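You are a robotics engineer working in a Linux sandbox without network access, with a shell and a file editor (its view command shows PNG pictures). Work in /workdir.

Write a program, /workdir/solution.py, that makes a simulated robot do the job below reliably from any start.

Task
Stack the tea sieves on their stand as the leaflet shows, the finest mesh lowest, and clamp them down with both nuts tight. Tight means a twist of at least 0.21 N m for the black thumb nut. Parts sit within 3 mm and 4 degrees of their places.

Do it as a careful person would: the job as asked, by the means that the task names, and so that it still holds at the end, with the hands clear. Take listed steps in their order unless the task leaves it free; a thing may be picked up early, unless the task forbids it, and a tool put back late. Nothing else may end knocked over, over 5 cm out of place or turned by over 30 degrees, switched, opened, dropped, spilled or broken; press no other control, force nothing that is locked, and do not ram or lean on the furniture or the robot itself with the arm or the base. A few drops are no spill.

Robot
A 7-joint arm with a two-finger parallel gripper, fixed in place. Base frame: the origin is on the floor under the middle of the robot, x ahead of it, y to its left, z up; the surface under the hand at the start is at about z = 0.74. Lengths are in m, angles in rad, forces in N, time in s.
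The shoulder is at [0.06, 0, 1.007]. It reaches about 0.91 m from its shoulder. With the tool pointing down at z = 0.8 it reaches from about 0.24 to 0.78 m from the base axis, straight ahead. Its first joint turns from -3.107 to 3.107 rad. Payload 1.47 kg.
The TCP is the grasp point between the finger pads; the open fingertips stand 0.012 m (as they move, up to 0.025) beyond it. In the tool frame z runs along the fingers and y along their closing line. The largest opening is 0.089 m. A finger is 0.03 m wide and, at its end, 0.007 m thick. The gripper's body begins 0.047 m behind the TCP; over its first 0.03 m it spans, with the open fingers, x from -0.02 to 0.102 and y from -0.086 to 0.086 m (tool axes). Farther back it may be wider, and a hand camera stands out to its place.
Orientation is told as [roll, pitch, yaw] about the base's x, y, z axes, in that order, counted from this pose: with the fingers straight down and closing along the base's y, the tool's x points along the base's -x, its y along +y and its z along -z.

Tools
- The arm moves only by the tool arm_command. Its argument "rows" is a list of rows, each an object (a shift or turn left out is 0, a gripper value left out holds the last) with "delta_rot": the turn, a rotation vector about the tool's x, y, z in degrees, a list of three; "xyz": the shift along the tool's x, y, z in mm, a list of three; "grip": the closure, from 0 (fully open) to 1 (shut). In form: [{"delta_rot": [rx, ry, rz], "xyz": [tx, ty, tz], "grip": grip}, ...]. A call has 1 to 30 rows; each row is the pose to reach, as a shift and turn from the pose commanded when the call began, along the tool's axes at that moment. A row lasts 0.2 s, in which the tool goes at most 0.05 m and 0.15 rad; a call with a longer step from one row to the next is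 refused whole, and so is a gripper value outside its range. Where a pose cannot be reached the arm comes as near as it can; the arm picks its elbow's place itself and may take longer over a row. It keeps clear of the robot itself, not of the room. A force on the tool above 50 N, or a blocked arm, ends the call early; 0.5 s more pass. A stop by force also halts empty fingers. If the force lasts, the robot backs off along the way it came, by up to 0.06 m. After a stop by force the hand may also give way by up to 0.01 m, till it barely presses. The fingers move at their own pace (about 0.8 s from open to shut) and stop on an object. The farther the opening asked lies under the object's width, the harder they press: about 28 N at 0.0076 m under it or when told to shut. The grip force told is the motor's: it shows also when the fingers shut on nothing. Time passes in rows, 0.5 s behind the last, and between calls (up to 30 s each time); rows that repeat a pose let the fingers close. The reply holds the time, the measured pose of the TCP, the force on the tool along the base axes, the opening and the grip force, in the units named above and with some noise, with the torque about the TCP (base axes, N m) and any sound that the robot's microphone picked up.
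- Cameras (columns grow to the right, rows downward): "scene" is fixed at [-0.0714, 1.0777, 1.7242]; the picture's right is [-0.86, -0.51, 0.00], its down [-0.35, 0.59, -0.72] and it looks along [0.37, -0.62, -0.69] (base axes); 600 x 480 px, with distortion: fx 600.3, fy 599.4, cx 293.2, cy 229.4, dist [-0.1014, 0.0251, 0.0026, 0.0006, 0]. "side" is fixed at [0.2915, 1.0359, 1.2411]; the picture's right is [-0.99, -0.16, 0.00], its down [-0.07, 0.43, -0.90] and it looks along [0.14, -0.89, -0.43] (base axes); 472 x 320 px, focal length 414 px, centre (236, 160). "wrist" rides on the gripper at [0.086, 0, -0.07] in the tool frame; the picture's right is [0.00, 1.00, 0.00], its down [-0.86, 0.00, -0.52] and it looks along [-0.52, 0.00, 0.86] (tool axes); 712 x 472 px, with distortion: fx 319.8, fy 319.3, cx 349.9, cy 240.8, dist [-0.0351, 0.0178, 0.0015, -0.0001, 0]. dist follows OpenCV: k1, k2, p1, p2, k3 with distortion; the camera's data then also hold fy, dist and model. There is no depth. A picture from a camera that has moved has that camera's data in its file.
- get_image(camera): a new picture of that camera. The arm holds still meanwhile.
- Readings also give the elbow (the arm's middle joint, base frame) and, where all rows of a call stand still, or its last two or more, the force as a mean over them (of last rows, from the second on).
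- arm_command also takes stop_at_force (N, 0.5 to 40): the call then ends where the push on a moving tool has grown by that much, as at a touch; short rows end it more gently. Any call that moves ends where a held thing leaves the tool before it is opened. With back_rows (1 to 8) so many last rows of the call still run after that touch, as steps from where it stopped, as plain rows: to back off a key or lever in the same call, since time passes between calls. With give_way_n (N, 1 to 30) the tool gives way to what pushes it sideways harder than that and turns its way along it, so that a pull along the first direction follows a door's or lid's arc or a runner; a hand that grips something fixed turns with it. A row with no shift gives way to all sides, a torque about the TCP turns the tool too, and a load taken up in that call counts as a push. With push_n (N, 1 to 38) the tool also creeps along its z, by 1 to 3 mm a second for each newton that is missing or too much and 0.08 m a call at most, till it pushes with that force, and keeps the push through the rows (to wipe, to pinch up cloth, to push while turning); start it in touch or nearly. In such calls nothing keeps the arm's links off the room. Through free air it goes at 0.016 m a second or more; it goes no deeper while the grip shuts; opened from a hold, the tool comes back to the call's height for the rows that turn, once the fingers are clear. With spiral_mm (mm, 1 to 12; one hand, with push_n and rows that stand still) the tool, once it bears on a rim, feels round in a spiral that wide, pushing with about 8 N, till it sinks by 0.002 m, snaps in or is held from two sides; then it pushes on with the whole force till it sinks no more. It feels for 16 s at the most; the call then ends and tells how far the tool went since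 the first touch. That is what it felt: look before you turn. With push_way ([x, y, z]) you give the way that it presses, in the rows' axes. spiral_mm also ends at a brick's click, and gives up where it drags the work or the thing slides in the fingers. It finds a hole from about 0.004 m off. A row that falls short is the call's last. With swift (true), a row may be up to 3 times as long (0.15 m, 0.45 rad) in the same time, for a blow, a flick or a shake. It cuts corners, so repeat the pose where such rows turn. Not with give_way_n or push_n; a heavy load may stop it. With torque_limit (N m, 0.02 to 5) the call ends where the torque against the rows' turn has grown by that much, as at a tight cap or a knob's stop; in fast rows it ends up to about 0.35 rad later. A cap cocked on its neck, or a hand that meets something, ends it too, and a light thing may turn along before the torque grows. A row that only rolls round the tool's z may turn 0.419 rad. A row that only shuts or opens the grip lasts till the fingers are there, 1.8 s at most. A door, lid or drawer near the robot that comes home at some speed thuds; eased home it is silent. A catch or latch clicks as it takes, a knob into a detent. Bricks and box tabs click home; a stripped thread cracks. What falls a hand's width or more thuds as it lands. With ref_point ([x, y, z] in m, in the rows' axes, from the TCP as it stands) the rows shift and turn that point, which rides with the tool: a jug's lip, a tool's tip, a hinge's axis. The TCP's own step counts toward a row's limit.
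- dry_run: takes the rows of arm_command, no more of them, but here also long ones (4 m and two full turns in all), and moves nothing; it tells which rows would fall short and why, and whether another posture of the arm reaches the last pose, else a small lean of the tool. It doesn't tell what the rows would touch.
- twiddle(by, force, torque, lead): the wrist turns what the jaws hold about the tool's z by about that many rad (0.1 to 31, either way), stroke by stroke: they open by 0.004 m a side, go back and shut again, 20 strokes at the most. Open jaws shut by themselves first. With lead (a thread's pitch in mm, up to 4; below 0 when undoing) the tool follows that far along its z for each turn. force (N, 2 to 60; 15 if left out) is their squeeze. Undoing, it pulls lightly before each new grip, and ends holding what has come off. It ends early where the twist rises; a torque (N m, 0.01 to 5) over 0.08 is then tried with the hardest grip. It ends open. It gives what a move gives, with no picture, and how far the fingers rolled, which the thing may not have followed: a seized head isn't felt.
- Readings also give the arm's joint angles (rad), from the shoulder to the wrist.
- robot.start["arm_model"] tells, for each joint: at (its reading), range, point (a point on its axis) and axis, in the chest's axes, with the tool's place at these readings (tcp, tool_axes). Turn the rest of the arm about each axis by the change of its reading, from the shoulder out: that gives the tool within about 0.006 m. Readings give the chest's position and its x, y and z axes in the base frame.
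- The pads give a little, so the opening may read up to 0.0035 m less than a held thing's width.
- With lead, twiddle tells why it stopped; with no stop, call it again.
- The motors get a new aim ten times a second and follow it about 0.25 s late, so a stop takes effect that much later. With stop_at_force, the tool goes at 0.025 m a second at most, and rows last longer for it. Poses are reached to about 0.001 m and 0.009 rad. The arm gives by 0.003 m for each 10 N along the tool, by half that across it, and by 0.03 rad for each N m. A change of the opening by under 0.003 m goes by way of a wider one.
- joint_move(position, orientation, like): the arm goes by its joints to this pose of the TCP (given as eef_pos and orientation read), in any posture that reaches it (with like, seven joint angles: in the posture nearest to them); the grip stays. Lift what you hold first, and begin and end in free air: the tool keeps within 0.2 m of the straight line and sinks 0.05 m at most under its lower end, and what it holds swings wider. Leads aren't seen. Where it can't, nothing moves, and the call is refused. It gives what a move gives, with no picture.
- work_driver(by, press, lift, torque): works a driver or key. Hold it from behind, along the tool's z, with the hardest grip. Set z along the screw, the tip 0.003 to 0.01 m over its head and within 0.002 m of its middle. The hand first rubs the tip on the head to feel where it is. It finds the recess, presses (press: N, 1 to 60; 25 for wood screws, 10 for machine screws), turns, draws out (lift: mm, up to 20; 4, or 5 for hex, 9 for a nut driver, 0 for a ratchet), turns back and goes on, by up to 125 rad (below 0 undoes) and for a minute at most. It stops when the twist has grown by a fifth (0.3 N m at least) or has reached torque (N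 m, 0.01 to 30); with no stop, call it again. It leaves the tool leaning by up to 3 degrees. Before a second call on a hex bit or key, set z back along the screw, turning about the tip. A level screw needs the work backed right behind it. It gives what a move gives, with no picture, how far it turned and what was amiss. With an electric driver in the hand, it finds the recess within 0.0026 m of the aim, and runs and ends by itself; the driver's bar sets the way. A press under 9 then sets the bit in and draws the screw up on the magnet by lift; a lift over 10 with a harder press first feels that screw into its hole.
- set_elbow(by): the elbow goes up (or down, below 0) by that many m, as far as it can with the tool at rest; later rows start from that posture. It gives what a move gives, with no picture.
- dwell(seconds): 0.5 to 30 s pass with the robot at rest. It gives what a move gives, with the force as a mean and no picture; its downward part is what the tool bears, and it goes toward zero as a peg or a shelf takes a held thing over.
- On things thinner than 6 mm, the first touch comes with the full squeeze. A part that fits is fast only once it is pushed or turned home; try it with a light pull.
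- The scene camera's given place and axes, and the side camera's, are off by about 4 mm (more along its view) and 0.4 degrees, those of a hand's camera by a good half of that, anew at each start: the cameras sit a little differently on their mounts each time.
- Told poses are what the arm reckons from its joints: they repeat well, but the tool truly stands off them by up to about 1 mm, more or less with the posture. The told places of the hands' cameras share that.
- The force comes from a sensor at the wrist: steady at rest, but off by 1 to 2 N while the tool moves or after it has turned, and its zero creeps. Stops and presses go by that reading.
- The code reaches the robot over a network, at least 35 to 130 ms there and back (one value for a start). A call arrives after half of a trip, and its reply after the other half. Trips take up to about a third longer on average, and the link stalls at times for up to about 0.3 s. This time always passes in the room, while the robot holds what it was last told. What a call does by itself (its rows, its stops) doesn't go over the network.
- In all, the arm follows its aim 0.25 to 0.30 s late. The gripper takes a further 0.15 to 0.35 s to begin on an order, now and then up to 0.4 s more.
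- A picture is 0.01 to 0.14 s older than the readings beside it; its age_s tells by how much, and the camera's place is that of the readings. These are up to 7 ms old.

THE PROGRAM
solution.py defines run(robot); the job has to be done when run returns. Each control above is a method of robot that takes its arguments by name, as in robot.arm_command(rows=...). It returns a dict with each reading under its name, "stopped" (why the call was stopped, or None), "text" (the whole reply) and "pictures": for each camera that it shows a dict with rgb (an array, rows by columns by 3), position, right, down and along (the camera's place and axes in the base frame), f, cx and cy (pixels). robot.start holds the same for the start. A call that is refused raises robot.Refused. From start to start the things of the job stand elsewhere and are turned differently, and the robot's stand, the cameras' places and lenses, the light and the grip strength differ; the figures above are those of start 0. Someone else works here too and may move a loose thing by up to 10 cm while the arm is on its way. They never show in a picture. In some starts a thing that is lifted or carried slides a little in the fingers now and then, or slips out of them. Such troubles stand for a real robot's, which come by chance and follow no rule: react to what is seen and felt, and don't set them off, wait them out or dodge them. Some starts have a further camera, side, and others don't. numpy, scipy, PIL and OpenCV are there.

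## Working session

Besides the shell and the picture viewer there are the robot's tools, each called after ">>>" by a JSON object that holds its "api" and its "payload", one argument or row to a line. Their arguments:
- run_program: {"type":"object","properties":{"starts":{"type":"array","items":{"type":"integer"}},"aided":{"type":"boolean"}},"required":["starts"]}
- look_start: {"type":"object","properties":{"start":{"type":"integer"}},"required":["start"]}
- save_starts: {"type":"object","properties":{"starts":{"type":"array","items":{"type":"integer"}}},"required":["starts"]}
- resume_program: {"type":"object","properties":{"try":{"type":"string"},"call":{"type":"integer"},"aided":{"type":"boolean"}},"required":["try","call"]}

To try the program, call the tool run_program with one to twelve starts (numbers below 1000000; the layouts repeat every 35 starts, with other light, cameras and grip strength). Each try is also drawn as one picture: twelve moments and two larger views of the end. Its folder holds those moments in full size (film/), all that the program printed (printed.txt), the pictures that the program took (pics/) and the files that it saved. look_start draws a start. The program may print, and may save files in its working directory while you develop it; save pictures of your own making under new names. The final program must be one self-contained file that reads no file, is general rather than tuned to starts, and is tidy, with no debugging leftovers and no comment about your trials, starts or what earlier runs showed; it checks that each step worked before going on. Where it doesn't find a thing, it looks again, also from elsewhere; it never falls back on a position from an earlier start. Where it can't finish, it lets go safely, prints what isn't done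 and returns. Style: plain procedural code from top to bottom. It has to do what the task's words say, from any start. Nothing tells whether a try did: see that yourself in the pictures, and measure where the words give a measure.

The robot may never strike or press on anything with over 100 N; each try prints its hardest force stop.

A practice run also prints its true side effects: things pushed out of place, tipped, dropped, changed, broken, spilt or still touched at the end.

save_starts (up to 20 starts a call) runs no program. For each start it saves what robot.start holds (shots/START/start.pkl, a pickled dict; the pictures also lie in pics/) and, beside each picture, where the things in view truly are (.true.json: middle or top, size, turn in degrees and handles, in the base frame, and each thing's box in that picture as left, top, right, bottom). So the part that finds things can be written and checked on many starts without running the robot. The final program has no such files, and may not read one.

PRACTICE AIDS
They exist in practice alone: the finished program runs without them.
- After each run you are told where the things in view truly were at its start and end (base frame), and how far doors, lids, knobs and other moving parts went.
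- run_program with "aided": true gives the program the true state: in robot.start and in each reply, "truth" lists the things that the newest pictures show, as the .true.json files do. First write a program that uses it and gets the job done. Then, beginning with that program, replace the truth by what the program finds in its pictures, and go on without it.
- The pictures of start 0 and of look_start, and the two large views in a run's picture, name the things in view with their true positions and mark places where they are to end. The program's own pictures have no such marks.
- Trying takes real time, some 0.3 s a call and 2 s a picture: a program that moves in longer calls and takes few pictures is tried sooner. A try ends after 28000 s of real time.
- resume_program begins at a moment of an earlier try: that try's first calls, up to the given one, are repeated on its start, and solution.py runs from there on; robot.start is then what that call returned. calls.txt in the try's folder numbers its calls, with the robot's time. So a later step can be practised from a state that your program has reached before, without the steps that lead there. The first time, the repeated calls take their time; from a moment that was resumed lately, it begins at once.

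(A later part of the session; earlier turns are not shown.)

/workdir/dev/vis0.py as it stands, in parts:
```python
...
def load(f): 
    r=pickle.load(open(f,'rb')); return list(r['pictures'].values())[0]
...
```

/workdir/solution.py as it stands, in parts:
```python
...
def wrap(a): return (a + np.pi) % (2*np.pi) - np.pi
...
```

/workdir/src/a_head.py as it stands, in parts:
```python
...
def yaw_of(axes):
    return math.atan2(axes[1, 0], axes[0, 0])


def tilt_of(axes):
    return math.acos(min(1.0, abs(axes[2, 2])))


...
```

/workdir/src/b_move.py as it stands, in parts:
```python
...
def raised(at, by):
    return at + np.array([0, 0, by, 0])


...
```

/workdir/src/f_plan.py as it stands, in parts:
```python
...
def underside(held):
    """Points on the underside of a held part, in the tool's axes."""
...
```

```bash
cd /workdir; cat src/g_job.py; cat dev/h.py
```

```text
# ---------------------------------------------------------------- looking round

def look_down(robot, place):
    """A picture from a camera at this place that looks almost straight down, with the fingers shut."""
    axes = level(azimuth(place) + np.pi / 2) @ Rotation.from_euler("y", -0.38).as_matrix() @ FLIP
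    rise(robot)
    if state["reply"]["gripper_width"] > 0.003:
        grip(robot, 0.0)
    swing(robot, place - axes @ CAMERA, axes)
    return look(robot)


def on_arc(turn, radius, z):
    return np.array([SHOULDER[0] + radius * math.cos(turn), radius * math.sin(turn), z])


def calibrate(robot):
    """Find how the camera sits on its mount, from where the open fingers show in its picture."""
    for attempt in range(5):
        rise(robot)
        grip(robot, OPENING)
        view = look(robot)
        place, axes = view["tool"]
        fingers = fit([dict(view, seen=np.ones_like(view["seen"]))], dict(kind="fingers", place=place, axes=axes),
                      (0.0025, 0.002, 0.0035, 0, 0, 0))
        if fingers["share"] > 0.78:
            state["mount"] = (place - fingers["place"]) @ axes
            return True
        at = np.append(on_arc(azimuth(place), 0.45 + 0.03 * attempt, TRAVEL), 1.2 * attempt - 2.4)
        swing(robot, at[:3], attitude(at))
    return False


def survey(robot, radius, first):
    """Look along the table both ways, to its ends, and note the stand, the parts and whatever else is there."""
    views = [look_down(robot, on_arc(first, radius, TABLE + 0.45))]
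    for way in (1, -1):
        turn, view = first, views[0]
        while abs(turn + way * 0.4) < 2.0:
            colours, seen = sample(view, np.array([on_arc(turn + way * 0.3, r, TABLE) for r in np.linspace(0.35, 0.8, 20)]))
            if np.sum(is_table(colours) & seen) < 2:
                break
            turn += way * 0.4
            view = look_down(robot, on_arc(turn, radius, TABLE + 0.45))
            views.append(view)
    stand = find_stand(views, SHOULDER + (0.1, 0, 0), 0.8)
    if stand:
        take_stand(stand)
    if "stand" in state:
        remember(find_parts(views, state["stand"]["place"], 0.6))
        map_room(views)
    return stand is not None


def take_stand(stand):
    """Note the stand's pose, keeping its two rods' names."""
    yaw = yaw_of(stand["axes"])
    if "stand" in state and stand["axes"][:, 0] @ state["stand"]["axes"][:, 0] < 0:
        yaw += np.pi
    state["stand"] = dict(stand, axes=level(yaw), place=np.array([*stand["place"][:2], TABLE + ROD_TOP]))


def gauge_stand(robot):
    """Measure the stand closely, from two sides just over its rods."""
    for attempt in range(3):
        stand, views = state["stand"], []
        heading = min(yaw_of(stand["axes"]) + np.array([0, np.pi]), key=lambda h: abs(station(stand["place"], h)[3] + 0.5))
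        for turn in (-0.7, 0.7):
            at = station(stand["place"] + UP * 0.052 - 0.03 * level(heading + turn)[:, 0], heading + turn)
            if views:
                follow(robot, between([here(), at]), settle=True)
            else:
                visit(robot, at, 0.0)
            views.append(look(robot))
        stand = fit(views, fit(views, stand, (0.004, 0.004, 0, 0, 0, 0.03)), (0.001, 0.001, 0.001, 0.004, 0.004, 0.005))
        if stand["share"] > 0.55:
            take_stand(stand)
            return True
        stand = find_stand(views, stand["place"], 0.25)
        if stand:
            take_stand(stand)
        else:
            survey(robot, 0.55, azimuth(state["stand"]["place"]))
    return False


def remember(things):
    state["parts"] = things + [old for old in state["parts"] if all(apart(old["place"], t["place"]) > 0.03 for t in things)]


def forget(thing):
    state["parts"] = [old for old in state["parts"] if old is not thing]
    state["last seen"] = thing["place"]


def recall(kind):
    return next((thing for thing in state["parts"] if thing["kind"] == kind), None)


def on_stack(view, kind):
    """The part, if the picture shows it lying on top of the stack."""
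    thing = dict(kind=kind, place=seat_of(kind), axes=state["stand"]["axes"])
    for spread in (1, 2.5):
        found = fit([view], thing, np.array([0.002, 0.002, 0.003, 0.04 * (kind != "bar"), 0.04, 0.02 * (kind == "bar")]) * spread)
        if found["share"] > 0.6 and found["place"][2] > thing["place"][2] - 0.008:
            if kind not in CUPS or cup_name([view], found) == kind:
                return found
    return None


def is_seated(thing):
    seat = seat_of(thing["kind"])
    return apart(thing["place"], seat) < 0.003 and abs(thing["place"][2] - seat[2]) < 0.0027 and tilt_of(thing["axes"]) < 0.04


def search(robot, kind):
    """Look for a part: where it was last seen, among the cups that may be misnamed, and then all over the table."""
    names = [thing["kind"] for thing in state["parts"]] + state["done"]
    spots = [state.pop("last seen")] if "last seen" in state else []
    spots += [t["place"] for t in state["parts"] if kind in CUPS and t["kind"] in CUPS and names.count(t["kind"]) > 1]
    for spot in spots:
        radius = np.clip(apart(spot, SHOULDER), 0.36, 0.6)
        view = look_down(robot, on_arc(azimuth(spot) + 0.05 / radius, radius, TABLE + 0.42))
        remember(find_parts([view], spot, 0.35))
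        if recall(kind):
            return recall(kind)
    for radius, turn in ((0.55, 0.2), (0.42, 0.0)):
        survey(robot, radius, azimuth(state["stand"]["place"]) + turn)
        if recall(kind):
            return recall(kind)
    return None


def recognise(view, thing):
    """A part as a close picture shows it now, or None."""
    if is_on_stack(thing):
        return on_stack(view, thing["kind"])
    found = refine(view, thing)
    if found["share"] > 0.7 and (thing["kind"] not in CUPS or cup_name([view], found) == thing["kind"]):
        return found
    near = find_parts([view], thing["place"], 0.18)
    remember([other for other in near if other["kind"] != thing["kind"]])
    return min((t for t in near if t["kind"] == thing["kind"]), key=lambda t: apart(t["place"], thing["place"]), default=None)


# ---------------------------------------------------------------- picking, carrying and placing

def holding(kind):
    return abs(state["reply"]["gripper_width"] - HOLD[kind][2]) < (0.0025 if kind in CUPS else 0.005)


def pick_up(robot, kind, rod):
    """Find a part and take hold of it. Gives the plan for it, or None."""
    opening = HOLD[kind][1]
    for attempt in range(6):
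        thing = recall(kind) or search(robot, kind)
        plan = thing and make_plan(thing, rod)
        if not plan:
            return None
        arrived = visit(robot, hover_of(plan["grasp"]), opening)
        found = recognise(look(robot), thing)
        forget(thing)
        if not found:
            continue
        remember([found])
        grasp = grasp_of(found, azimuth(plan["grasp"]) - plan["grasp"][3], plan["side"])
        if not arrived or length_of(grasp - plan["grasp"]) > (0.07 if kind == "nut" else 0.025):
            continue
        axes = attitude(grasp)
        if follow(robot, [(grasp[:3] - 0.026 * axes[:, 2], axes)]):
            follow(robot, [(grasp[:3], axes)], step=0.004, stop_at_force=6)
        if np.linalg.norm(state["place"] - grasp[:3]) < 0.004:
            grip(robot, 0.0)
            if holding(kind):
                forget(found)
                return dict(plan, grasp=grasp, held=as_held(kind, plan["side"]))
            grip(robot, opening)
    return None


def in_hand(view, held):
    """The held part's pose in the tool's axes, as the picture shows it."""
    if held["kind"] == "nut":
        return held
    place, axes = view["tool"]
    spread = {"lid": (0.002, 0.0005, 0.004, 0.02, 0.06, 0), "bar": (0.002, 0.0005, 0.004, 0.005, 0.05, 0.01)}
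    thing = fit([view], dict(held, place=place + axes @ held["place"], axes=axes @ held["axes"]),
                spread.get(held["kind"], (0.002, 0.001, 0.004, 0.05, 0.05, 0)))
    if thing["share"] < 0.5:
        return held
    return dict(thing, place=(thing["place"] - place) @ axes, axes=axes.T @ thing["axes"])


def has_slid(held):
    """True if a part hangs too askew or too low in the fingers to be carried on."""
    pinch = held["place"][2] - held["place"][1] * held["axes"][2, 1] * -1
    return tilt_of(held["axes"]) > 0.12 or pinch > HOLD[held["kind"]][0] + 0.008


def put_down(robot, plan):
    """Go back to the nearest free spot on the way, and set the held part on the table there."""
    held, maps = plan["held"], heights(None)
    way = between([here(), *[at for at in plan["route"][::-1]][1:]])
    for count, (place, axes) in enumerate([(state["place"], state["axes"])] + way):
        spots = place + np.vstack([underside(held), HAND[:4]]) @ axes.T
        if maps[0][cells(spots)].max() == 0 and not state["off table"][cells(spots.mean(0))]:
            break
    follow(robot, way[:count])
    lowest = (state["place"] + underside(held) @ state["axes"].T)[:, 2].min()
    touch(robot, lowest - TABLE + 0.003, 5, 0.003)


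def carry(robot, plan):
    """Carry a part low over the table, raise it beside the stand and bring it over its seat."""
    kind = plan["kind"]
    if plan["route"] is None:
        return shift(robot, UP * 0.012, settle=True) and holding(kind)
    moved = follow(robot, between([plan["grasp"], raised(plan["grasp"], LIFT), *plan["route"][1:]]), settle=True)
    if not holding(kind):
        return False
    plan["held"] = in_hand(look(robot), plan["held"])
    if not moved or has_slid(plan["held"]):
        put_down(robot, plan)
        return False
    sag = max(0.0, HOLD[kind][0] + HEIGHT[kind] - underside(plan["held"])[:, 2].max(), key=abs)
    over = raised(plan["over"], abs(sag))
    beside = plan["beside"]
    return follow(robot, between([beside, raised(beside, over[2] - beside[2]), over]), settle=True) and holding(kind)


NUDGES = [np.zeros(3)] * 2 + [0.0017 * level(k * 2.4)[:, 0] for k in range(5)]


def lower_in(robot, plan):
    """Lower a held part onto its seat. If it catches, lift it a little and aim again."""
    kind, catch = plan["kind"], catch_of(plan["kind"])
    for nudge in NUDGES:
        plan["held"] = held = in_hand(look(robot), plan["held"])
        axes = level(plan["heading"]) @ held["axes"].T
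        seat = seat_of(kind) + nudge - axes @ held["place"]
        if follow(robot, [(seat + UP * (catch + 0.01), axes), (seat + UP * (catch + 0.003), axes)]):
            touch(robot, catch + 0.0045, 5, 0.0015)
        if not holding(kind) or state["place"][2] - seat[2] < 0.6 * catch:
            return
        shift(robot, UP * 0.01, settle=True)
        if not holding(kind):
            return
    touch(robot, 0.012, 4, 0.0015)


def let_go(robot, kind):
    """Open the fingers and draw them out."""
    grip(robot, 0.018 if kind in CUPS else HOLD[kind][1])
    shift(robot, UP * 0.05, settle=True)


def check_seat(robot, kind):
    """True if the part sits on the stack as it should. If it lies there askew, it is remembered."""
    view = look(robot)
    thing = on_stack(view, kind)
    if thing and not is_seated(thing):
        remember([thing])
    return thing is not None and is_seated(thing)


def stack(robot, kind):
    """Put one part in its place on the stand."""
    for attempt in range(8):
        plan = pick_up(robot, kind, 0)
        if not plan:
            return False
        if carry(robot, plan):
            lower_in(robot, plan)
        state["last seen"] = state["place"] + state["axes"] @ plan["held"]["place"]
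        let_go(robot, kind)
        if apart(state["last seen"], state["stand"]["place"]) < 0.1 and check_seat(robot, kind):
            state["stack"] = SEATED_TOP[kind]
            del state["last seen"]
            return True
        print(f"The {kind} isn't in its place yet; trying again.")
    return False


# ---------------------------------------------------------------- the nuts

def twist(robot, angle, step=0.41, **options):
    """Roll the tool about its own axis; above 0 tightens. False if something stopped it."""
    count = math.ceil(abs(angle) / step)
    rows = [dict(delta_rot=[0, 0, math.degrees(angle * k / count)]) for k in range(1, count + 1)]
    return note(robot.arm_command(rows=rows, **options), (state["place"], state["axes"] @ level(angle)))


def start_nut(robot, plan):
    """Set the held nut on its rod and turn it on till it holds against a light pull."""
    axes = level(plan["heading"]) @ FLIP
    for nudge in NUDGES[1:]:
        seat = seat_of("nut", plan["rod"]) + nudge + UP * HOLD["nut"][0]
        follow(robot, [(seat + UP * 0.011, axes)])
        if touch(robot, 0.016, 4, 0.0012) and holding("nut"):
            twist(robot, 4 * np.pi / 3, push_n=5)
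            state["place"] = np.array([*state["place"][:2], state["reply"]["eef_pos"][2]])
            if touch(robot, -0.005, 4, 0.001) and holding("nut"):
                return True
        if not holding("nut"):
            return False
        shift(robot, UP * (seat[2] + 0.011 - state["place"][2]))
        twist(robot, -wrap(yaw_of(axes) - yaw_of(state["axes"]) - 2) - 2 + 1e-6)
    return False


def run_down(robot, rod):
    """Turn a started nut down its rod till it meets the bar."""
    top = seat_of("nut", rod)[2] - 0.002
    for stroke in range(10):
        grip(robot, HOLD["nut"][1])
        back = (here()[3] + SPIN_LIMIT + 0.2) // (np.pi / 3) * np.pi / 3
        twist(robot, -back)
        follow(robot, [(np.array([*seat_of("nut", rod)[:2], top + HOLD["nut"][0]]), level(yaw_of(state["axes"])) @ FLIP)])
        grip(robot, 0.0)
        angle = (SPIN_LIMIT + 0.2 - here()[3]) // (np.pi / 3) * np.pi / 3
        if not twist(robot, angle, torque_limit=0.1):
            return True
        top -= LEAD * angle / (2 * np.pi)
    return False


def screw_on(robot, rod):
    for attempt in range(6):
        plan = pick_up(robot, "nut", rod)
        if not plan:
            return False
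        if carry(robot, plan) and start_nut(robot, plan):
            state["nuts"][rod] = None
            done = run_down(robot, rod)
            let_go(robot, "nut")
            return done
        state["last seen"] = state["place"]
        let_go(robot, "nut")
    return False


def run(robot):
    state.clear()
    state.update(mount=np.zeros(3), parts=[], done=[], nuts={}, stack=RING_TOP)
    note(robot.start)
    if not calibrate(robot) or not survey(robot, 0.55, azimuth(state["place"])):
        return
    for kind in CUPS + ["lid", "bar"]:
        if kind in ("pan", "bar"):
            gauge_stand(robot)
        if not stack(robot, kind):
            print("Not done:", kind)
            return
        state["done"].append(kind)
    for rod in (-1, 1):
        gauge_stand(robot)
        if not screw_on(robot, rod):
            print("Not done: nut")
            return
    rise(robot)
import sys,glob,pickle,time,os; sys.path.insert(0,'/workdir/dev')
exec(compile(''.join(open(f).read() for f in sorted(glob.glob('/workdir/src/*.py'))),'sol','exec'))
state['mount']=np.zeros(3)
NAME={'pan':'sieve pan','lid':'sieve lid','bar':'clamp bar','nut':'black thumb nut','stand':'sieve stand',**{c:c+' test sieve' for c in CUPS[1:]}}
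def lv(f,opening=0.0):
    r=pickle.load(open(f,'rb'))
    if 'mount' in r: state['mount']=r['mount']; state['tint']=r['tint']
    v=make_view(r['pictures']['wrist'],r.get('opening',opening)); v['truth']=r.get('truth'); v['file']=f; v['extra']=r; return v
def cal(d):
    state.pop('tint',None); state['mount']=np.zeros(3); v=make_view(pickle.load(open(f'/workdir/shots/{d}/start.pkl','rb'))['pictures']['wrist'],0); v['seen'][:]=1
    f=fit([v],dict(kind='fingers',place=v['tool'][0],axes=v['tool'][1]),(.002,.002,.003,0,0,0)); state['mount']=(v['tool'][0]-f['place'])@v['tool'][1]; return f['share']
def tr(v,k): return [t for t in v['truth'] if t['name']==NAME[k]]
def bgr(im): return np.clip(im[...,::-1]*130,0,255).astype(np.uint8).copy()
def tile(ims,cols,out='/workdir/view/a.png'):
    h=max(i.shape[0] for i in ims); w=max(i.shape[1] for i in ims)
    ims=[cv2.copyMakeBorder(i,0,h-i.shape[0],0,w-i.shape[1],0) for i in ims]
    while len(ims)%cols: ims.append(np.zeros_like(ims[0]))
    cv2.imwrite(out,np.vstack([np.hstack(ims[i:i+cols]) for i in range(0,len(ims),cols)]))
np.set_printoptions(suppress=True,linewidth=200,precision=4,legacy='1.25')
def draw(v,t,im=None,col=(0,0,255)):
    im=bgr(v['img']) if im is None else im
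    eye=(v['position']-t['place'])@t['axes']
    for w,s,(p,_) in outlines(t['kind'],eye):
        for u in project(v,t['place']+p@t['axes'].T): cv2.circle(im,(int(u[0]*16),int(u[1]*16)),8,col,-1,cv2.LINE_AA,4)
    return im
STARTS=[1,7,8,9,12,16,18,19,22,28,30,31]
```

```bash
cd /workdir; python - <<'E'
import re
s=open('src/g_job.py').read()
s=s.replace('''    pinch = held["place"][2] - held["place"][1] * held["axes"][2, 1] * -1
''','''    pinch = held["axes"][:, 2] @ held["place"] / held["axes"][2, 2]
''')
s=s.replace('''    sag = max(0.0, HOLD[kind][0] + HEIGHT[kind] - underside(plan["held"])[:, 2].max(), key=abs)
    over = raised(plan["over"], abs(sag))
''','''    sag = underside(plan["held"])[:, 2].max() - HOLD[kind][0] - HEIGHT[kind]
    over = raised(plan["over"], max(0.0, sag))
''')
open('src/g_job.py','w').write(s)
E
cat > dev/wrap.py <<'E'


# ================= DEV WRAPPER =================
import pickle as _pk, time as _tm, traceback as _tb, re as _re
np.set_printoptions(suppress=True, linewidth=220, precision=4, legacy='1.25')
_NAME={'pan':'sieve pan','lid':'sieve lid','bar':'clamp bar','nut':'black thumb nut','stand':'sieve stand',**{c:c+' test sieve' for c in CUPS[1:]}}
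_D={'n':0,'truth':None,'depth':0,'clock':0}
def _p(*a): print('  '*_D['depth']+' '.join(str(x) for x in a), flush=True)
class _Proxy:
    def __init__(s, r): s.r=r; s.start=r.start; s.Refused=r.Refused
    def __getattr__(s, name):
        f=getattr(s.r,name)
        def call(**kw):
            try: rep=f(**kw)
            except s.r.Refused as e:
                _p('!! refused',name,str(e)[:200]); raise
            _D['n']+=1
            if rep.get('truth') is not None and name=='get_image': _D['truth']=rep['truth']
            if name=='get_image':
                pics=rep['pictures']
                _pk.dump(dict(pictures=pics,truth=rep.get('truth'),mount=state['mount'],tint=state.get('tint',TABLE_RGB),opening=state['reply']['gripper_width'],stand=state.get('stand')),open(f"v{_D['n']:03d}.pkl",'wb'))
                _p(f"#{_D['n']} image")
            else:
                _D['clock']=rep['clock']
                o={k:v for k,v in kw.items() if k not in('rows','position','orientation','like')}
                h=_re.findall(r'heard[^\n]*',rep['text'])
                _p(f"#{_D['n']} t={rep['clock']:.1f} {name[:5]} {len(kw.get('rows',[]))} {o or ''} pos={np.array(rep['eef_pos'])} w={rep['gripper_width']:.4f} F={np.round(rep['ft_force'],1)} Mz={rep['moment'][2]:.3f} j7={rep['joint angles'][6] if 'joint angles' in rep else ''}",('STOP '+str(rep['stopped'])[:160]) if rep['stopped'] else '',h or '')
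            return rep
        return call
def _fmt(x):
    if isinstance(x,dict) and 'place' in x and 'kind' in x:
        return f"<{x['kind']} {x['place']} yaw={math.degrees(yaw_of(x['axes'])):.1f} tilt={math.degrees(tilt_of(x['axes'])):.1f} sh={x.get('share',-1):.2f}>"
    if isinstance(x,dict) and 'grasp' in x: return f"<plan {x['kind']} side={x['side']} grasp={x['grasp']} over={x['over']} cost={x['cost']:.2f}>"
    if isinstance(x,dict): return '{..}'
    if isinstance(x,_Proxy): return ''
    if isinstance(x,list): return '['+' '.join(_fmt(y) for y in x)+']'
    return str(x)
def _true(kind):
    return ' '.join(f"[{t.get('centre',t.get('middle'))} yaw={t.get('yaw')} tilt={t.get('tilt')}]" for t in (_D['truth'] or []) if t['name']==_NAME[kind])
def _wrap(name):
    f=globals()[name]
    def g(*a,**k):
        loud=name in _LOUD
        if loud: _p('>',name,*[_fmt(x) for x in a]); _D['depth']+=1
        t=_tm.process_time()
        try: r=f(*a,**k)
        finally:
            if loud: _D['depth']-=1
        extra=''
        kinds=[x['kind'] if isinstance(x,dict) else x for x in a if (isinstance(x,dict) and 'kind' in x) or (isinstance(x,str) and x in _NAME)]
        if name in('recognise','on_stack','in_hand') and kinds: extra='TRUE '+_true(kinds[0])+' STAND '+_true('stand')
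        if name=='in_hand':
            pl,ax=a[0]['tool']; extra=f"world={pl+ax@r['place']} "+extra
        if name in('gauge_stand','survey'): extra=_fmt(state.get('stand'))+' TRUE '+_true('stand')
        if name=='survey': extra+='\n'+'\n'.join('      '+_fmt(x) for x in state['parts'])
        _p('<',name,_fmt(r),extra,f'cpu={_tm.process_time()-t:.1f}')
        return r
    globals()[name]=g
_LOUD=[n for n in 'calibrate survey gauge_stand search pick_up carry put_down lower_in check_seat stack start_nut run_down screw_on tighten'.split() if n in globals()]+globals().get('_MORE_LOUD',[])
for _n in _LOUD+[n for n in 'recognise on_stack in_hand make_plan'.split() if n in globals()]: _wrap(_n)
_run=run
def run(robot):
    try: _run(_Proxy(robot))
    except Exception: _tb.print_exc(file=__import__('sys').stdout); raise
    _p('END clock',_D['clock'])
E
cat > dev/mk.sh <<'E'
#!/bin/sh
cd /workdir; cat src/*.py $1 dev/wrap.py > solution.py; python -c "import ast;ast.parse(open('solution.py').read())"; wc -l solution.py
E
chmod +x dev/mk.sh; dev/mk.sh; python - <<'E'
import pickle
r=pickle.load(open('/workdir/shots/0/start.pkl','rb')); print(r.keys()); print(r['text'][:1500])
r=pickle.load(open('/workdir/runs/014_start1/h0.pkl','rb')); print(r.keys()); print(r['truth'][:3])
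E
```

```text
1130 solution.py
dict_keys(['stopped', 'text', 'clock', 'eef_pos', 'orientation', 'ft_force', 'moment', 'gripper_width', 'grip_force', 'joint angles', 'elbow', 'chest position', 'chest axes', 'pictures', 'arm_model'])
clock: 0.0
eef_pos: [0.3843, 0.2573, 1.076]
orientation: [0.0, 0.0, -0.002]
ft_force: [0.0, 0.0, 0.0]
moment: [0.0, 0.0, 0.0]
gripper_width: 0.0888
grip_force: 0.0
joint angles: [0.702, -0.22, -0.026, 1.96, -0.005, 1.401, -2.464]
elbow: [0.051, -0.009, 1.304]
chest position: [-0.0002, 0.0001, 1.0071]
chest axes: [[1.0, -0.0002, 0.0], [0.0002, 1.0, 0.0], [0.0, 0.0, 1.0]]
dict_keys(['stopped', 'text', 'taken', 'truth', 'pictures'])
[{'name': 'sieve stand', 'centre': [0.444, 0.359, 0.836], 'size': [0.17, 0.124, 0.193], 'yaw': -33.0, 'tilt': 0, 'foot_top_z': [0.74, 0.933]}, {'name': 'sieve pan', 'centre': [0.704, 0.263, 0.754], 'size': [0.103, 0.103, 0.028], 'yaw': 140.0, 'tilt': 0, 'foot_top_z': [0.74, 0.768]}, {'name': 'black test sieve', 'centre': [0.213, 0.388, 0.754], 'size': [0.103, 0.103, 0.028], 'yaw': -134.0, 'tilt': 0, 'foot_top_z': [0.74, 0.768]}]
```

>>> {"api": "run_program", "payload": {
  "starts": [0,1,7,12],
  "aided": true
}}

```text
start 0: the program ran to its end; ended at 705 s after 479 calls; force stops 0; side effects: none; picture: runs/015_start0/film.png
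truly, at the start (base frame, m): sieve stand middle [0.487, 0.111, 0.836], turned -91.0 degrees; sieve pan middle [0.567, -0.23, 0.754], turned 120.0 degrees; black test sieve middle [0.343, 0.286, 0.754], turned 168.0 degrees; yellow test sieve middle [0.324, -0.092, 0.754], turned -99.0 degrees; green test sieve middle [0.494, 0.476, 0.754], turned 14.0 degrees; blue test sieve middle [0.525, -0.07, 0.754], turned -68.0 degrees; red test sieve middle [0.484, 0.315, 0.754], turned 82.0 degrees; sieve lid middle [0.318, 0.425, 0.752], turned -83.0 degrees; clamp bar middle [0.342, 0.099, 0.754], turned 101.0 degrees; black thumb nut middle [0.353, -0.273, 0.75], turned 149.0 degrees; black thumb nut middle [0.438, -0.227, 0.75], turned -12.0 degrees; sieve leaflet middle [0.722, 0.372, 0.873], turned -98.0 degrees
truly, at the end (base frame, m): sieve stand middle [0.487, 0.111, 0.836], turned -91.0 degrees; sieve pan middle [0.486, 0.111, 0.77], turned 133.0 degrees; black test sieve middle [0.486, 0.112, 0.792], turned 124.0 degrees; yellow test sieve middle [0.485, 0.112, 0.814], turned -54.0 degrees; green test sieve middle [0.485, 0.112, 0.836], turned -31.0 degrees; blue test sieve middle [0.485, 0.112, 0.858], turned -53.0 degrees; red test sieve middle [0.486, 0.113, 0.88], turned 37.0 degrees; sieve lid middle [0.487, 0.113, 0.9], turned -113.0 degrees; clamp bar middle [0.486, 0.111, 0.914], turned 89.0 degrees; black thumb nut middle [0.363, -0.174, 0.75], turned -42.0 degrees; black thumb nut middle [0.485, 0.045, 0.935], turned 5.0 degrees
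 -0.3  0.3] Mz=-0.010 j7=-1.681  
      #449 t=669.4 arm_c 1  pos=[0.3244 0.0271 1.0603] w=0.0000 F=[-0.4 -0.2 -0.2] Mz=0.000 j7=-1.679  
      #450 t=670.8 joint 0  pos=[0.4224 0.0348 1.0623] w=0.0000 F=[-0.5 -0.3 -0.1] Mz=-0.040 j7=-1.944  
      #451 image
      > survey  0.55 0.45562385830105967
        #452 t=673.6 joint 0  pos=[0.5773 0.1945 1.0921] w=0.0000 F=[-0.6 -0.3 -0.1] Mz=-0.040 j7=-1.787  
        #453 image
        #454 t=675.0 joint 0  pos=[0.4595 0.3817 1.0922] w=0.0000 F=[-1.1  0.  -0.8] Mz=-0.040 j7=-1.773  
        #455 image
        #456 t=676.3 joint 0  pos=[0.2803 0.5069 1.0921] w=0.0000 F=[-0.7 -0.4 -0.6] Mz=-0.040 j7=-1.772  
        #457 image
        #458 t=678.6 joint 0  pos=[ 0.6119 -0.0239  1.0921] w=0.0000 F=[-0.4 -0.4 -0.5] Mz=-0.020 j7=-1.785  
        #459 image
        #460 t=679.9 joint 0  pos=[ 0.5586 -0.2369  1.0918] w=0.0000 F=[-0.5 -0.3 -0.6] Mz=-0.020 j7=-1.806  
        #461 image
        #462 t=681.4 joint 0  pos=[ 0.4281 -0.4123  1.0927] w=0.0000 F=[-0.1  0.  -0.4] Mz=-0.010 j7=-1.772  
        #463 image
        #464 t=683.4 joint 0  pos=[ 0.2404 -0.5217  1.0923] w=0.0000 F=[-0.3  0.  -0.2] Mz=-0.010 j7=-1.808  
        #465 image
      < survey True <stand [0.4859 0.1125 0.933 ] yaw=88.7 tilt=0.0 sh=0.55> TRUE [[0.487, 0.111, 0.836] yaw=-91.0 tilt=0]
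 cpu=6.2
      > survey  0.42 0.2582292662328677
        #466 t=693.1 joint 0  pos=[0.48   0.0549 1.0925] w=0.0000 F=[-0.2 -0.2  0. ] Mz=-0.020 j7=-1.908  
        #467 image
        #468 t=695.2 joint 0  pos=[0.4256 0.2133 1.0922] w=0.0000 F=[-0.5 -0.1 -0.6] Mz=-0.030 j7=-1.915  
        #469 image
        #470 t=696.7 joint 0  pos=[0.3126 0.3391 1.0917] w=0.0000 F=[-0.7 -0.8 -0.6] Mz=-0.060 j7=-1.923  
        #471 image
        #472 t=698.9 joint 0  pos=[ 0.4681 -0.1151  1.0921] w=0.0000 F=[0.1 0.  0. ] Mz=0.000 j7=-1.908  
        #473 image
        #474 t=701.1 joint 0  pos=[ 0.3923 -0.2621  1.0921] w=0.0000 F=[ 0.1 -0.1 -0.3] Mz=0.010 j7=-1.902  
        #475 image
        #476 t=702.8 joint 0  pos=[ 0.2639 -0.3713  1.0919] w=0.0000 F=[ 0.  -0.1 -0.2] Mz=0.000 j7=-1.922  
        #477 image
        #478 t=705.1 joint 0  pos=[ 0.1035 -0.421   1.0924] w=0.0000 F=[-0.2  0.1 -0.3] Mz=-0.010 j7=-1.929  
        #479 image
      < survey False <stand [0.4859 0.1125 0.933 ] yaw=88.7 tilt=0.0 sh=0.55> TRUE [[0.487, 0.111, 0.836] yaw=-91.0 tilt=0]
 cpu=5.1
    < search None  cpu=12.1
  < pick_up None  cpu=12.1
< screw_on False  cpu=12.5
Not done: nut
END clock 705.1

start 1: the program ran to its end; ended at 616 s after 423 calls; force stops 0; side effects: none; picture: runs/015_start1/film.png
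truly, at the start (base frame, m): sieve stand middle [0.444, 0.359, 0.836], turned -33.0 degrees; sieve pan middle [0.704, 0.263, 0.754], turned 140.0 degrees; black test sieve middle [0.213, 0.388, 0.754], turned -134.0 degrees; yellow test sieve middle [0.526, 0.178, 0.754], turned 118.0 degrees; green test sieve middle [0.218, 0.638, 0.754], turned -145.0 degrees; blue test sieve middle [0.681, 0.045, 0.754], turned -31.0 degrees; red test sieve middle [0.338, 0.552, 0.754], turned 130.0 degrees; sieve lid middle [0.068, 0.546, 0.752], turned 58.0 degrees; clamp bar middle [0.347, 0.252, 0.754], turned 154.0 degrees; black thumb nut middle [0.449, 0.112, 0.75], turned -34.0 degrees; black thumb nut middle [0.501, 0.032, 0.75], turned -151.0 degrees
truly, at the end (base frame, m): sieve stand middle [0.444, 0.359, 0.836], turned -34.0 degrees; sieve pan middle [0.443, 0.358, 0.77], turned 171.0 degrees; black test sieve middle [0.443, 0.358, 0.792], turned -178.0 degrees; yellow test sieve middle [0.443, 0.358, 0.814], turned 88.0 degrees; green test sieve middle [0.443, 0.359, 0.836], turned -175.0 degrees; blue test sieve middle [0.442, 0.359, 0.858], turned 13.0 degrees; red test sieve middle [0.443, 0.359, 0.88], turned 130.0 degrees; sieve lid middle [0.444, 0.359, 0.9], turned 12.0 degrees; clamp bar middle [0.444, 0.359, 0.912], turned 147.0 degrees; black thumb nut middle [0.499, 0.323, 0.935], turned -13.0 degrees; black thumb nut middle [0.389, 0.395, 0.938], turned 165.0 degrees; sieve leaflet middle [0.438, 0.725, 0.873], turned -47.0 degrees
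0.000 j7=2.608  
    #402 t=577.2 arm_c 13  pos=[0.3881 0.3964 0.9602] w=0.0439 F=[-1.1 -0.8 -0.7] Mz=0.050 j7=-2.576  
    #403 t=578.0 arm_c 1  pos=[0.3886 0.396  0.9605] w=0.0439 F=[-1.2 -1.3 -0.5] Mz=0.060 j7=-2.571  
    #404 t=579.4 arm_c 1  pos=[0.3888 0.3954 0.9607] w=0.0307 F=[-1.1 -3.  -0.2] Mz=0.060 j7=-2.571  
    #405 t=583.0 arm_c 13 {'torque_limit': 0.1} pos=[0.3888 0.3956 0.9598] w=0.0307 F=[5.1 2.2 0.4] Mz=-0.020 j7=2.611  
    #406 t=584.2 arm_c 1  pos=[0.3883 0.3955 0.9606] w=0.0439 F=[0.6 1.2 0.4] Mz=-0.060 j7=2.611  
    #407 t=587.4 arm_c 13  pos=[0.3884 0.3955 0.9606] w=0.0439 F=[-0.4 -0.2  0.6] Mz=0.000 j7=-2.573  
    #408 t=588.2 arm_c 1  pos=[0.3885 0.396  0.96  ] w=0.0439 F=[ 0.1 -0.2  0.2] Mz=0.000 j7=-2.569  
    #409 t=589.7 arm_c 1  pos=[0.3886 0.3957 0.9602] w=0.0307 F=[ 0.2 -0.9  0.5] Mz=0.000 j7=-2.569  
    #410 t=593.3 arm_c 13 {'torque_limit': 0.1} pos=[0.3887 0.3952 0.959 ] w=0.0307 F=[4.2 2.4 0.4] Mz=-0.020 j7=2.611  
    #411 t=594.5 arm_c 1  pos=[0.3876 0.3955 0.9598] w=0.0439 F=[1.2 0.7 0.5] Mz=-0.070 j7=2.613  
    #412 t=597.7 arm_c 13  pos=[0.3881 0.3959 0.9597] w=0.0439 F=[-0.2  0.1 -0.3] Mz=0.000 j7=-2.587  
    #413 t=598.5 arm_c 1  pos=[0.388  0.3961 0.9586] w=0.0439 F=[-0.1  0.  -0.3] Mz=0.000 j7=-2.58  
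    #414 t=600.4 arm_c 1  pos=[0.3883 0.3956 0.959 ] w=0.0307 F=[ 0.7 -2.4  0.1] Mz=-0.010 j7=-2.58  
    #415 t=605.4 arm_c 13 {'torque_limit': 0.1} pos=[0.3886 0.395  0.9578] w=0.0307 F=[ 3.7 -0.3  1. ] Mz=-0.010 j7=2.609  
    #416 t=606.6 arm_c 1  pos=[0.3878 0.3961 0.9589] w=0.0439 F=[0.8 0.9 0.5] Mz=-0.070 j7=2.613  
    #417 t=609.8 arm_c 13  pos=[0.3878 0.3962 0.9587] w=0.0439 F=[-0.4  0.9  1. ] Mz=0.010 j7=-2.573  
    #418 t=610.6 arm_c 1  pos=[0.3885 0.3957 0.9576] w=0.0439 F=[-0.4  0.6  0.1] Mz=0.000 j7=-2.571  
    #419 t=611.8 arm_c 1  pos=[0.3885 0.3955 0.9575] w=0.0307 F=[-0.1 -0.2  0.7] Mz=-0.010 j7=-2.569  
    #420 t=612.7 arm_c 13 {'torque_limit': 0.1} pos=[0.3885 0.3955 0.9575] w=0.0307 F=[ 0.9 -0.1  0.3] Mz=-0.050 j7=-2.433 STOP stopped in row 2: the torque grew by the amount asked; the commanded pose is now the measured one 
  < run_down True  cpu=0.1
  #421 t=614.0 arm_c 1  pos=[0.3885 0.3955 0.9575] w=0.0439 F=[ 0.5 -0.3  0.3] Mz=0.000 j7=-2.435  
  #422 t=615.1 arm_c 3  pos=[0.3883 0.3955 1.0077] w=0.0439 F=[ 0.7 -0.6 -0.2] Mz=0.000 j7=-2.45  
< screw_on True  cpu=0.5
#423 t=616.1 arm_c 2  pos=[0.3884 0.3948 1.0602] w=0.0439 F=[-0.1  0.1 -0.4] Mz=0.000 j7=-2.457  
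END clock 616.1

start 7: the program ran to its end; ended at 663 s after 456 calls; force stops 0; side effects: none; picture: runs/015_start7/film.png
truly, at the start (base frame, m): sieve stand middle [0.543, 0.023, 0.836], turned 172.0 degrees; sieve pan middle [0.578, -0.275, 0.754], turned -70.0 degrees; black test sieve middle [0.38, 0.178, 0.754], turned -79.0 degrees; yellow test sieve middle [0.398, -0.22, 0.754], turned -120.0 degrees; green test sieve middle [0.611, 0.344, 0.754], turned 14.0 degrees; blue test sieve middle [0.685, -0.131, 0.754], turned 99.0 degrees; red test sieve middle [0.587, 0.185, 0.754], turned 79.0 degrees; sieve lid middle [0.377, 0.355, 0.752], turned -103.0 degrees; clamp bar middle [0.321, -0.04, 0.754], turned -82.0 degrees; black thumb nut middle [0.576, -0.416, 0.75], turned 22.0 degrees; black thumb nut middle [0.402, 0.001, 0.75], turned -7.0 degrees
truly, at the end (base frame, m): sieve stand middle [0.542, 0.023, 0.836], turned 172.0 degrees; sieve pan middle [0.543, 0.023, 0.77], turned -9.0 degrees; black test sieve middle [0.543, 0.024, 0.792], turned -49.0 degrees; yellow test sieve middle [0.543, 0.024, 0.814], turned -120.0 degrees; green test sieve middle [0.543, 0.024, 0.836], turned -17.0 degrees; blue test sieve middle [0.543, 0.024, 0.858], turned 129.0 degrees; red test sieve middle [0.542, 0.024, 0.88], turned 65.0 degrees; sieve lid middle [0.542, 0.025, 0.9], turned -133.0 degrees; clamp bar middle [0.543, 0.024, 0.911], turned -7.0 degrees; black thumb nut middle [0.608, 0.014, 0.935], turned -126.0 degrees; black thumb nut middle [0.477, 0.032, 0.935], turned -113.0 degrees
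39 F=[ 0.2 -0.1  0.1] Mz=0.000 j7=2.559  
    #435 t=620.8 arm_c 13  pos=[0.4762 0.0323 0.9599] w=0.0439 F=[ 0.  -0.1  0. ] Mz=0.000 j7=-2.635  
    #436 t=621.6 arm_c 1  pos=[0.476  0.0325 0.9588] w=0.0439 F=[ 0.1  0.  -0.1] Mz=0.010 j7=-2.63  
    #437 t=623.4 arm_c 1  pos=[0.4762 0.033  0.9589] w=0.0307 F=[1.1 2.2 0.2] Mz=0.010 j7=-2.63  
    #438 t=626.9 arm_c 13 {'torque_limit': 0.1} pos=[0.4761 0.0322 0.9578] w=0.0307 F=[3.4 0.  0. ] Mz=0.030 j7=2.557  
    #439 t=628.1 arm_c 1  pos=[0.4763 0.032  0.9588] w=0.0439 F=[0.2 0.1 0.1] Mz=0.020 j7=2.55  
    #440 t=631.5 arm_c 13  pos=[0.4759 0.0324 0.9585] w=0.0439 F=[-0.3 -0.1 -0.1] Mz=0.020 j7=-2.634  
    #441 t=632.2 arm_c 1  pos=[0.4756 0.0326 0.9572] w=0.0439 F=[ 0.  -0.1 -0.2] Mz=0.030 j7=-2.63  
    #442 t=634.2 arm_c 1  pos=[0.4758 0.0329 0.9573] w=0.0307 F=[0.5 1.3 0. ] Mz=0.030 j7=-2.63  
    #443 t=637.4 arm_c 13 {'torque_limit': 0.1} pos=[0.4761 0.0315 0.9563] w=0.0307 F=[ 3.4 -0.4  0.1] Mz=0.010 j7=2.559  
    #444 t=638.5 arm_c 1  pos=[0.4759 0.0318 0.9577] w=0.0439 F=[ 0.3 -0.4  0. ] Mz=-0.010 j7=2.55  
    #445 t=641.7 arm_c 13  pos=[0.4756 0.0326 0.9579] w=0.0439 F=[0.2 0.  0.2] Mz=-0.020 j7=-2.627  
    #446 t=642.5 arm_c 1  pos=[0.4759 0.0327 0.9568] w=0.0439 F=[ 0.3 -0.3 -0.1] Mz=0.000 j7=-2.621  
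    #447 t=644.2 arm_c 1  pos=[0.476  0.033  0.9569] w=0.0307 F=[0.8 1.1 0.3] Mz=-0.010 j7=-2.621  
    #448 t=648.2 arm_c 13 {'torque_limit': 0.1} pos=[0.4759 0.0319 0.9558] w=0.0307 F=[ 4.  -0.8  0.1] Mz=-0.010 j7=2.559  
    #449 t=650.6 arm_c 1  pos=[0.4757 0.0319 0.9544] w=0.0439 F=[-0.1 -0.1  0.3] Mz=0.000 j7=2.557  
    #450 t=653.8 arm_c 13  pos=[0.4757 0.0328 0.9564] w=0.0439 F=[0.  0.1 0.2] Mz=0.000 j7=-2.627  
    #451 t=654.5 arm_c 1  pos=[0.4753 0.033  0.9552] w=0.0439 F=[ 0.  -0.1  0.2] Mz=-0.010 j7=-2.621  
    #452 t=656.5 arm_c 1  pos=[0.4753 0.0331 0.9552] w=0.0307 F=[0.2 0.5 0.5] Mz=0.000 j7=-2.623  
    #453 t=660.0 arm_c 13 {'torque_limit': 0.1} pos=[0.4778 0.0321 0.9547] w=0.0307 F=[0.7 0.  0.6] Mz=-0.110 j7=0.48 STOP stopped in row 9: the torque grew by the amount asked; the commanded pose is now the measured one 
  < run_down True  cpu=0.2
  #454 t=661.2 arm_c 1  pos=[0.4778 0.0321 0.9547] w=0.0439 F=[0.6 0.  0.2] Mz=-0.010 j7=0.48  
  #455 t=662.4 arm_c 3  pos=[0.4777 0.0321 1.0053] w=0.0439 F=[ 0.6  0.  -0.1] Mz=-0.010 j7=0.478  
< screw_on True  cpu=0.6
#456 t=663.4 arm_c 2  pos=[0.4775 0.032  1.0597] w=0.0437 F=[ 0.5 -0.2 -0.1] Mz=0.000 j7=0.471  
END clock 663.4

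start 12: the program ran to its end; ended at 800 s after 483 calls; force stops 0; side effects: none; picture: runs/015_start12/film.png
truly, at the start (base frame, m): sieve stand middle [0.666, 0.029, 0.836], turned -176.0 degrees; sieve pan middle [0.76, -0.126, 0.754], turned -124.0 degrees; black test sieve middle [0.454, 0.189, 0.754], turned -58.0 degrees; yellow test sieve middle [0.442, -0.174, 0.754], turned -106.0 degrees; green test sieve middle [0.666, 0.381, 0.754], turned -168.0 degrees; blue test sieve middle [0.592, -0.134, 0.754], turned -2.0 degrees; red test sieve middle [0.616, 0.185, 0.754], turned 43.0 degrees; sieve lid middle [0.482, 0.349, 0.752], turned -83.0 degrees; clamp bar middle [0.444, 0.002, 0.754], turned -103.0 degrees; black thumb nut middle [0.584, -0.242, 0.75], turned -176.0 degrees; black thumb nut middle [0.717, -0.236, 0.75], turned -81.0 degrees
truly, at the end (base frame, m): sieve stand middle [0.666, 0.029, 0.836], turned -176.0 degrees; sieve pan middle [0.666, 0.029, 0.77], turned -63.0 degrees; black test sieve middle [0.667, 0.029, 0.792], turned -24.0 degrees; yellow test sieve middle [0.667, 0.029, 0.814], turned -136.0 degrees; green test sieve middle [0.667, 0.03, 0.836], turned 147.0 degrees; blue test sieve middle [0.667, 0.029, 0.858], turned -31.0 degrees; red test sieve middle [0.666, 0.028, 0.88], turned 43.0 degrees; sieve lid middle [0.666, 0.026, 0.9], turned -100.0 degrees; clamp bar middle [0.665, 0.028, 0.911], turned -176.0 degrees; black thumb nut middle [0.6, 0.025, 0.935], turned -131.0 degrees; black thumb nut middle [0.732, 0.033, 0.936], turned 92.0 degrees; sieve leaflet middle [0.905, 0.233, 0.873], turned -89.0 degrees; travel set leaflet middle [0.991, -0.205, 0.873], turned 90.0 degrees
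.000 j7=2.466  
    #462 t=748.5 arm_c 13  pos=[0.7317 0.0336 0.9604] w=0.0441 F=[-0.3  0.2 -0.7] Mz=0.000 j7=-2.532  
    #463 t=749.3 arm_c 1  pos=[0.7316 0.0333 0.9594] w=0.0437 F=[ 0.1  0.  -0.3] Mz=0.000 j7=-2.529  
    #464 t=751.1 arm_c 1  pos=[0.7317 0.0336 0.9596] w=0.0308 F=[0.7 0.8 0. ] Mz=0.000 j7=-2.529  
    #465 t=757.2 arm_c 13 {'torque_limit': 0.1} pos=[0.7319 0.0333 0.9586] w=0.0308 F=[-0.8 -0.2 -1.9] Mz=0.000 j7=2.464  
    #466 t=759.2 arm_c 1  pos=[0.7317 0.0332 0.9596] w=0.0441 F=[ 0.2  0.  -0.1] Mz=0.000 j7=2.464  
    #467 t=762.5 arm_c 13  pos=[0.7325 0.0337 0.9601] w=0.0441 F=[ 0.4  0.2 -0.3] Mz=-0.010 j7=-2.525  
    #468 t=763.4 arm_c 1  pos=[0.7317 0.033  0.9584] w=0.0441 F=[ 0.1  0.2 -0.1] Mz=0.000 j7=-2.52  
    #469 t=765.4 arm_c 1  pos=[0.7322 0.0332 0.9593] w=0.0308 F=[0.9 0.4 2.6] Mz=0.030 j7=-2.525  
    #470 t=770.6 arm_c 13 {'torque_limit': 0.1} pos=[0.7321 0.0334 0.958 ] w=0.0308 F=[ 0.   0.2 -0.2] Mz=0.020 j7=2.464  
    #471 t=771.9 arm_c 1  pos=[0.7322 0.0334 0.9581] w=0.0441 F=[ 0.   0.1 -0.1] Mz=-0.010 j7=2.464  
    #472 t=775.4 arm_c 13  pos=[0.7318 0.033  0.958 ] w=0.0441 F=[-0.1  0.  -0.1] Mz=-0.010 j7=-2.525  
    #473 t=776.2 arm_c 1  pos=[0.7318 0.0332 0.9571] w=0.0441 F=[ 0.   0.2 -0.1] Mz=-0.010 j7=-2.522  
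    #474 t=778.4 arm_c 1  pos=[0.732  0.0335 0.9573] w=0.0308 F=[0.  0.1 0. ] Mz=0.000 j7=-2.522  
    #475 t=784.2 arm_c 13 {'torque_limit': 0.1} pos=[0.7322 0.0335 0.9564] w=0.0308 F=[-1.6  0.1  0.2] Mz=-0.010 j7=2.466  
    #476 t=785.5 arm_c 1  pos=[0.7322 0.0334 0.9576] w=0.0437 F=[-0.4 -0.2  0.1] Mz=0.000 j7=2.466  
    #477 t=789.0 arm_c 13  pos=[0.7327 0.0332 0.9578] w=0.0441 F=[-0.1 -0.3  0.2] Mz=-0.010 j7=-2.527  
    #478 t=789.9 arm_c 1  pos=[0.7321 0.0334 0.956 ] w=0.0441 F=[-0.1  0.   0.1] Mz=0.010 j7=-2.525  
    #479 t=791.9 arm_c 1  pos=[0.7322 0.0335 0.9562] w=0.0308 F=[0.4 0.2 0.3] Mz=0.000 j7=-2.525  
    #480 t=795.9 arm_c 13 {'torque_limit': 0.1} pos=[0.7321 0.0337 0.9555] w=0.0308 F=[-1.6 -0.1  0.4] Mz=-0.060 j7=1.026 STOP stopped in row 10: the torque grew by the amount asked; the commanded pose is now the measured one 
  < run_down True  cpu=0.2
  #481 t=797.2 arm_c 1  pos=[0.7321 0.0337 0.9555] w=0.0441 F=[-0.7  0.1  0.4] Mz=-0.020 j7=1.026  
  #482 t=798.5 arm_c 3  pos=[0.7327 0.0338 1.0056] w=0.0441 F=[-0.7  0.   0.4] Mz=-0.010 j7=1.04  
< screw_on True  cpu=2.7
#483 t=799.7 arm_c 2  pos=[0.7316 0.0332 1.0596] w=0.0437 F=[-0.8 -0.4  0.5] Mz=0.000 j7=1.033  
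END clock 799.7
```

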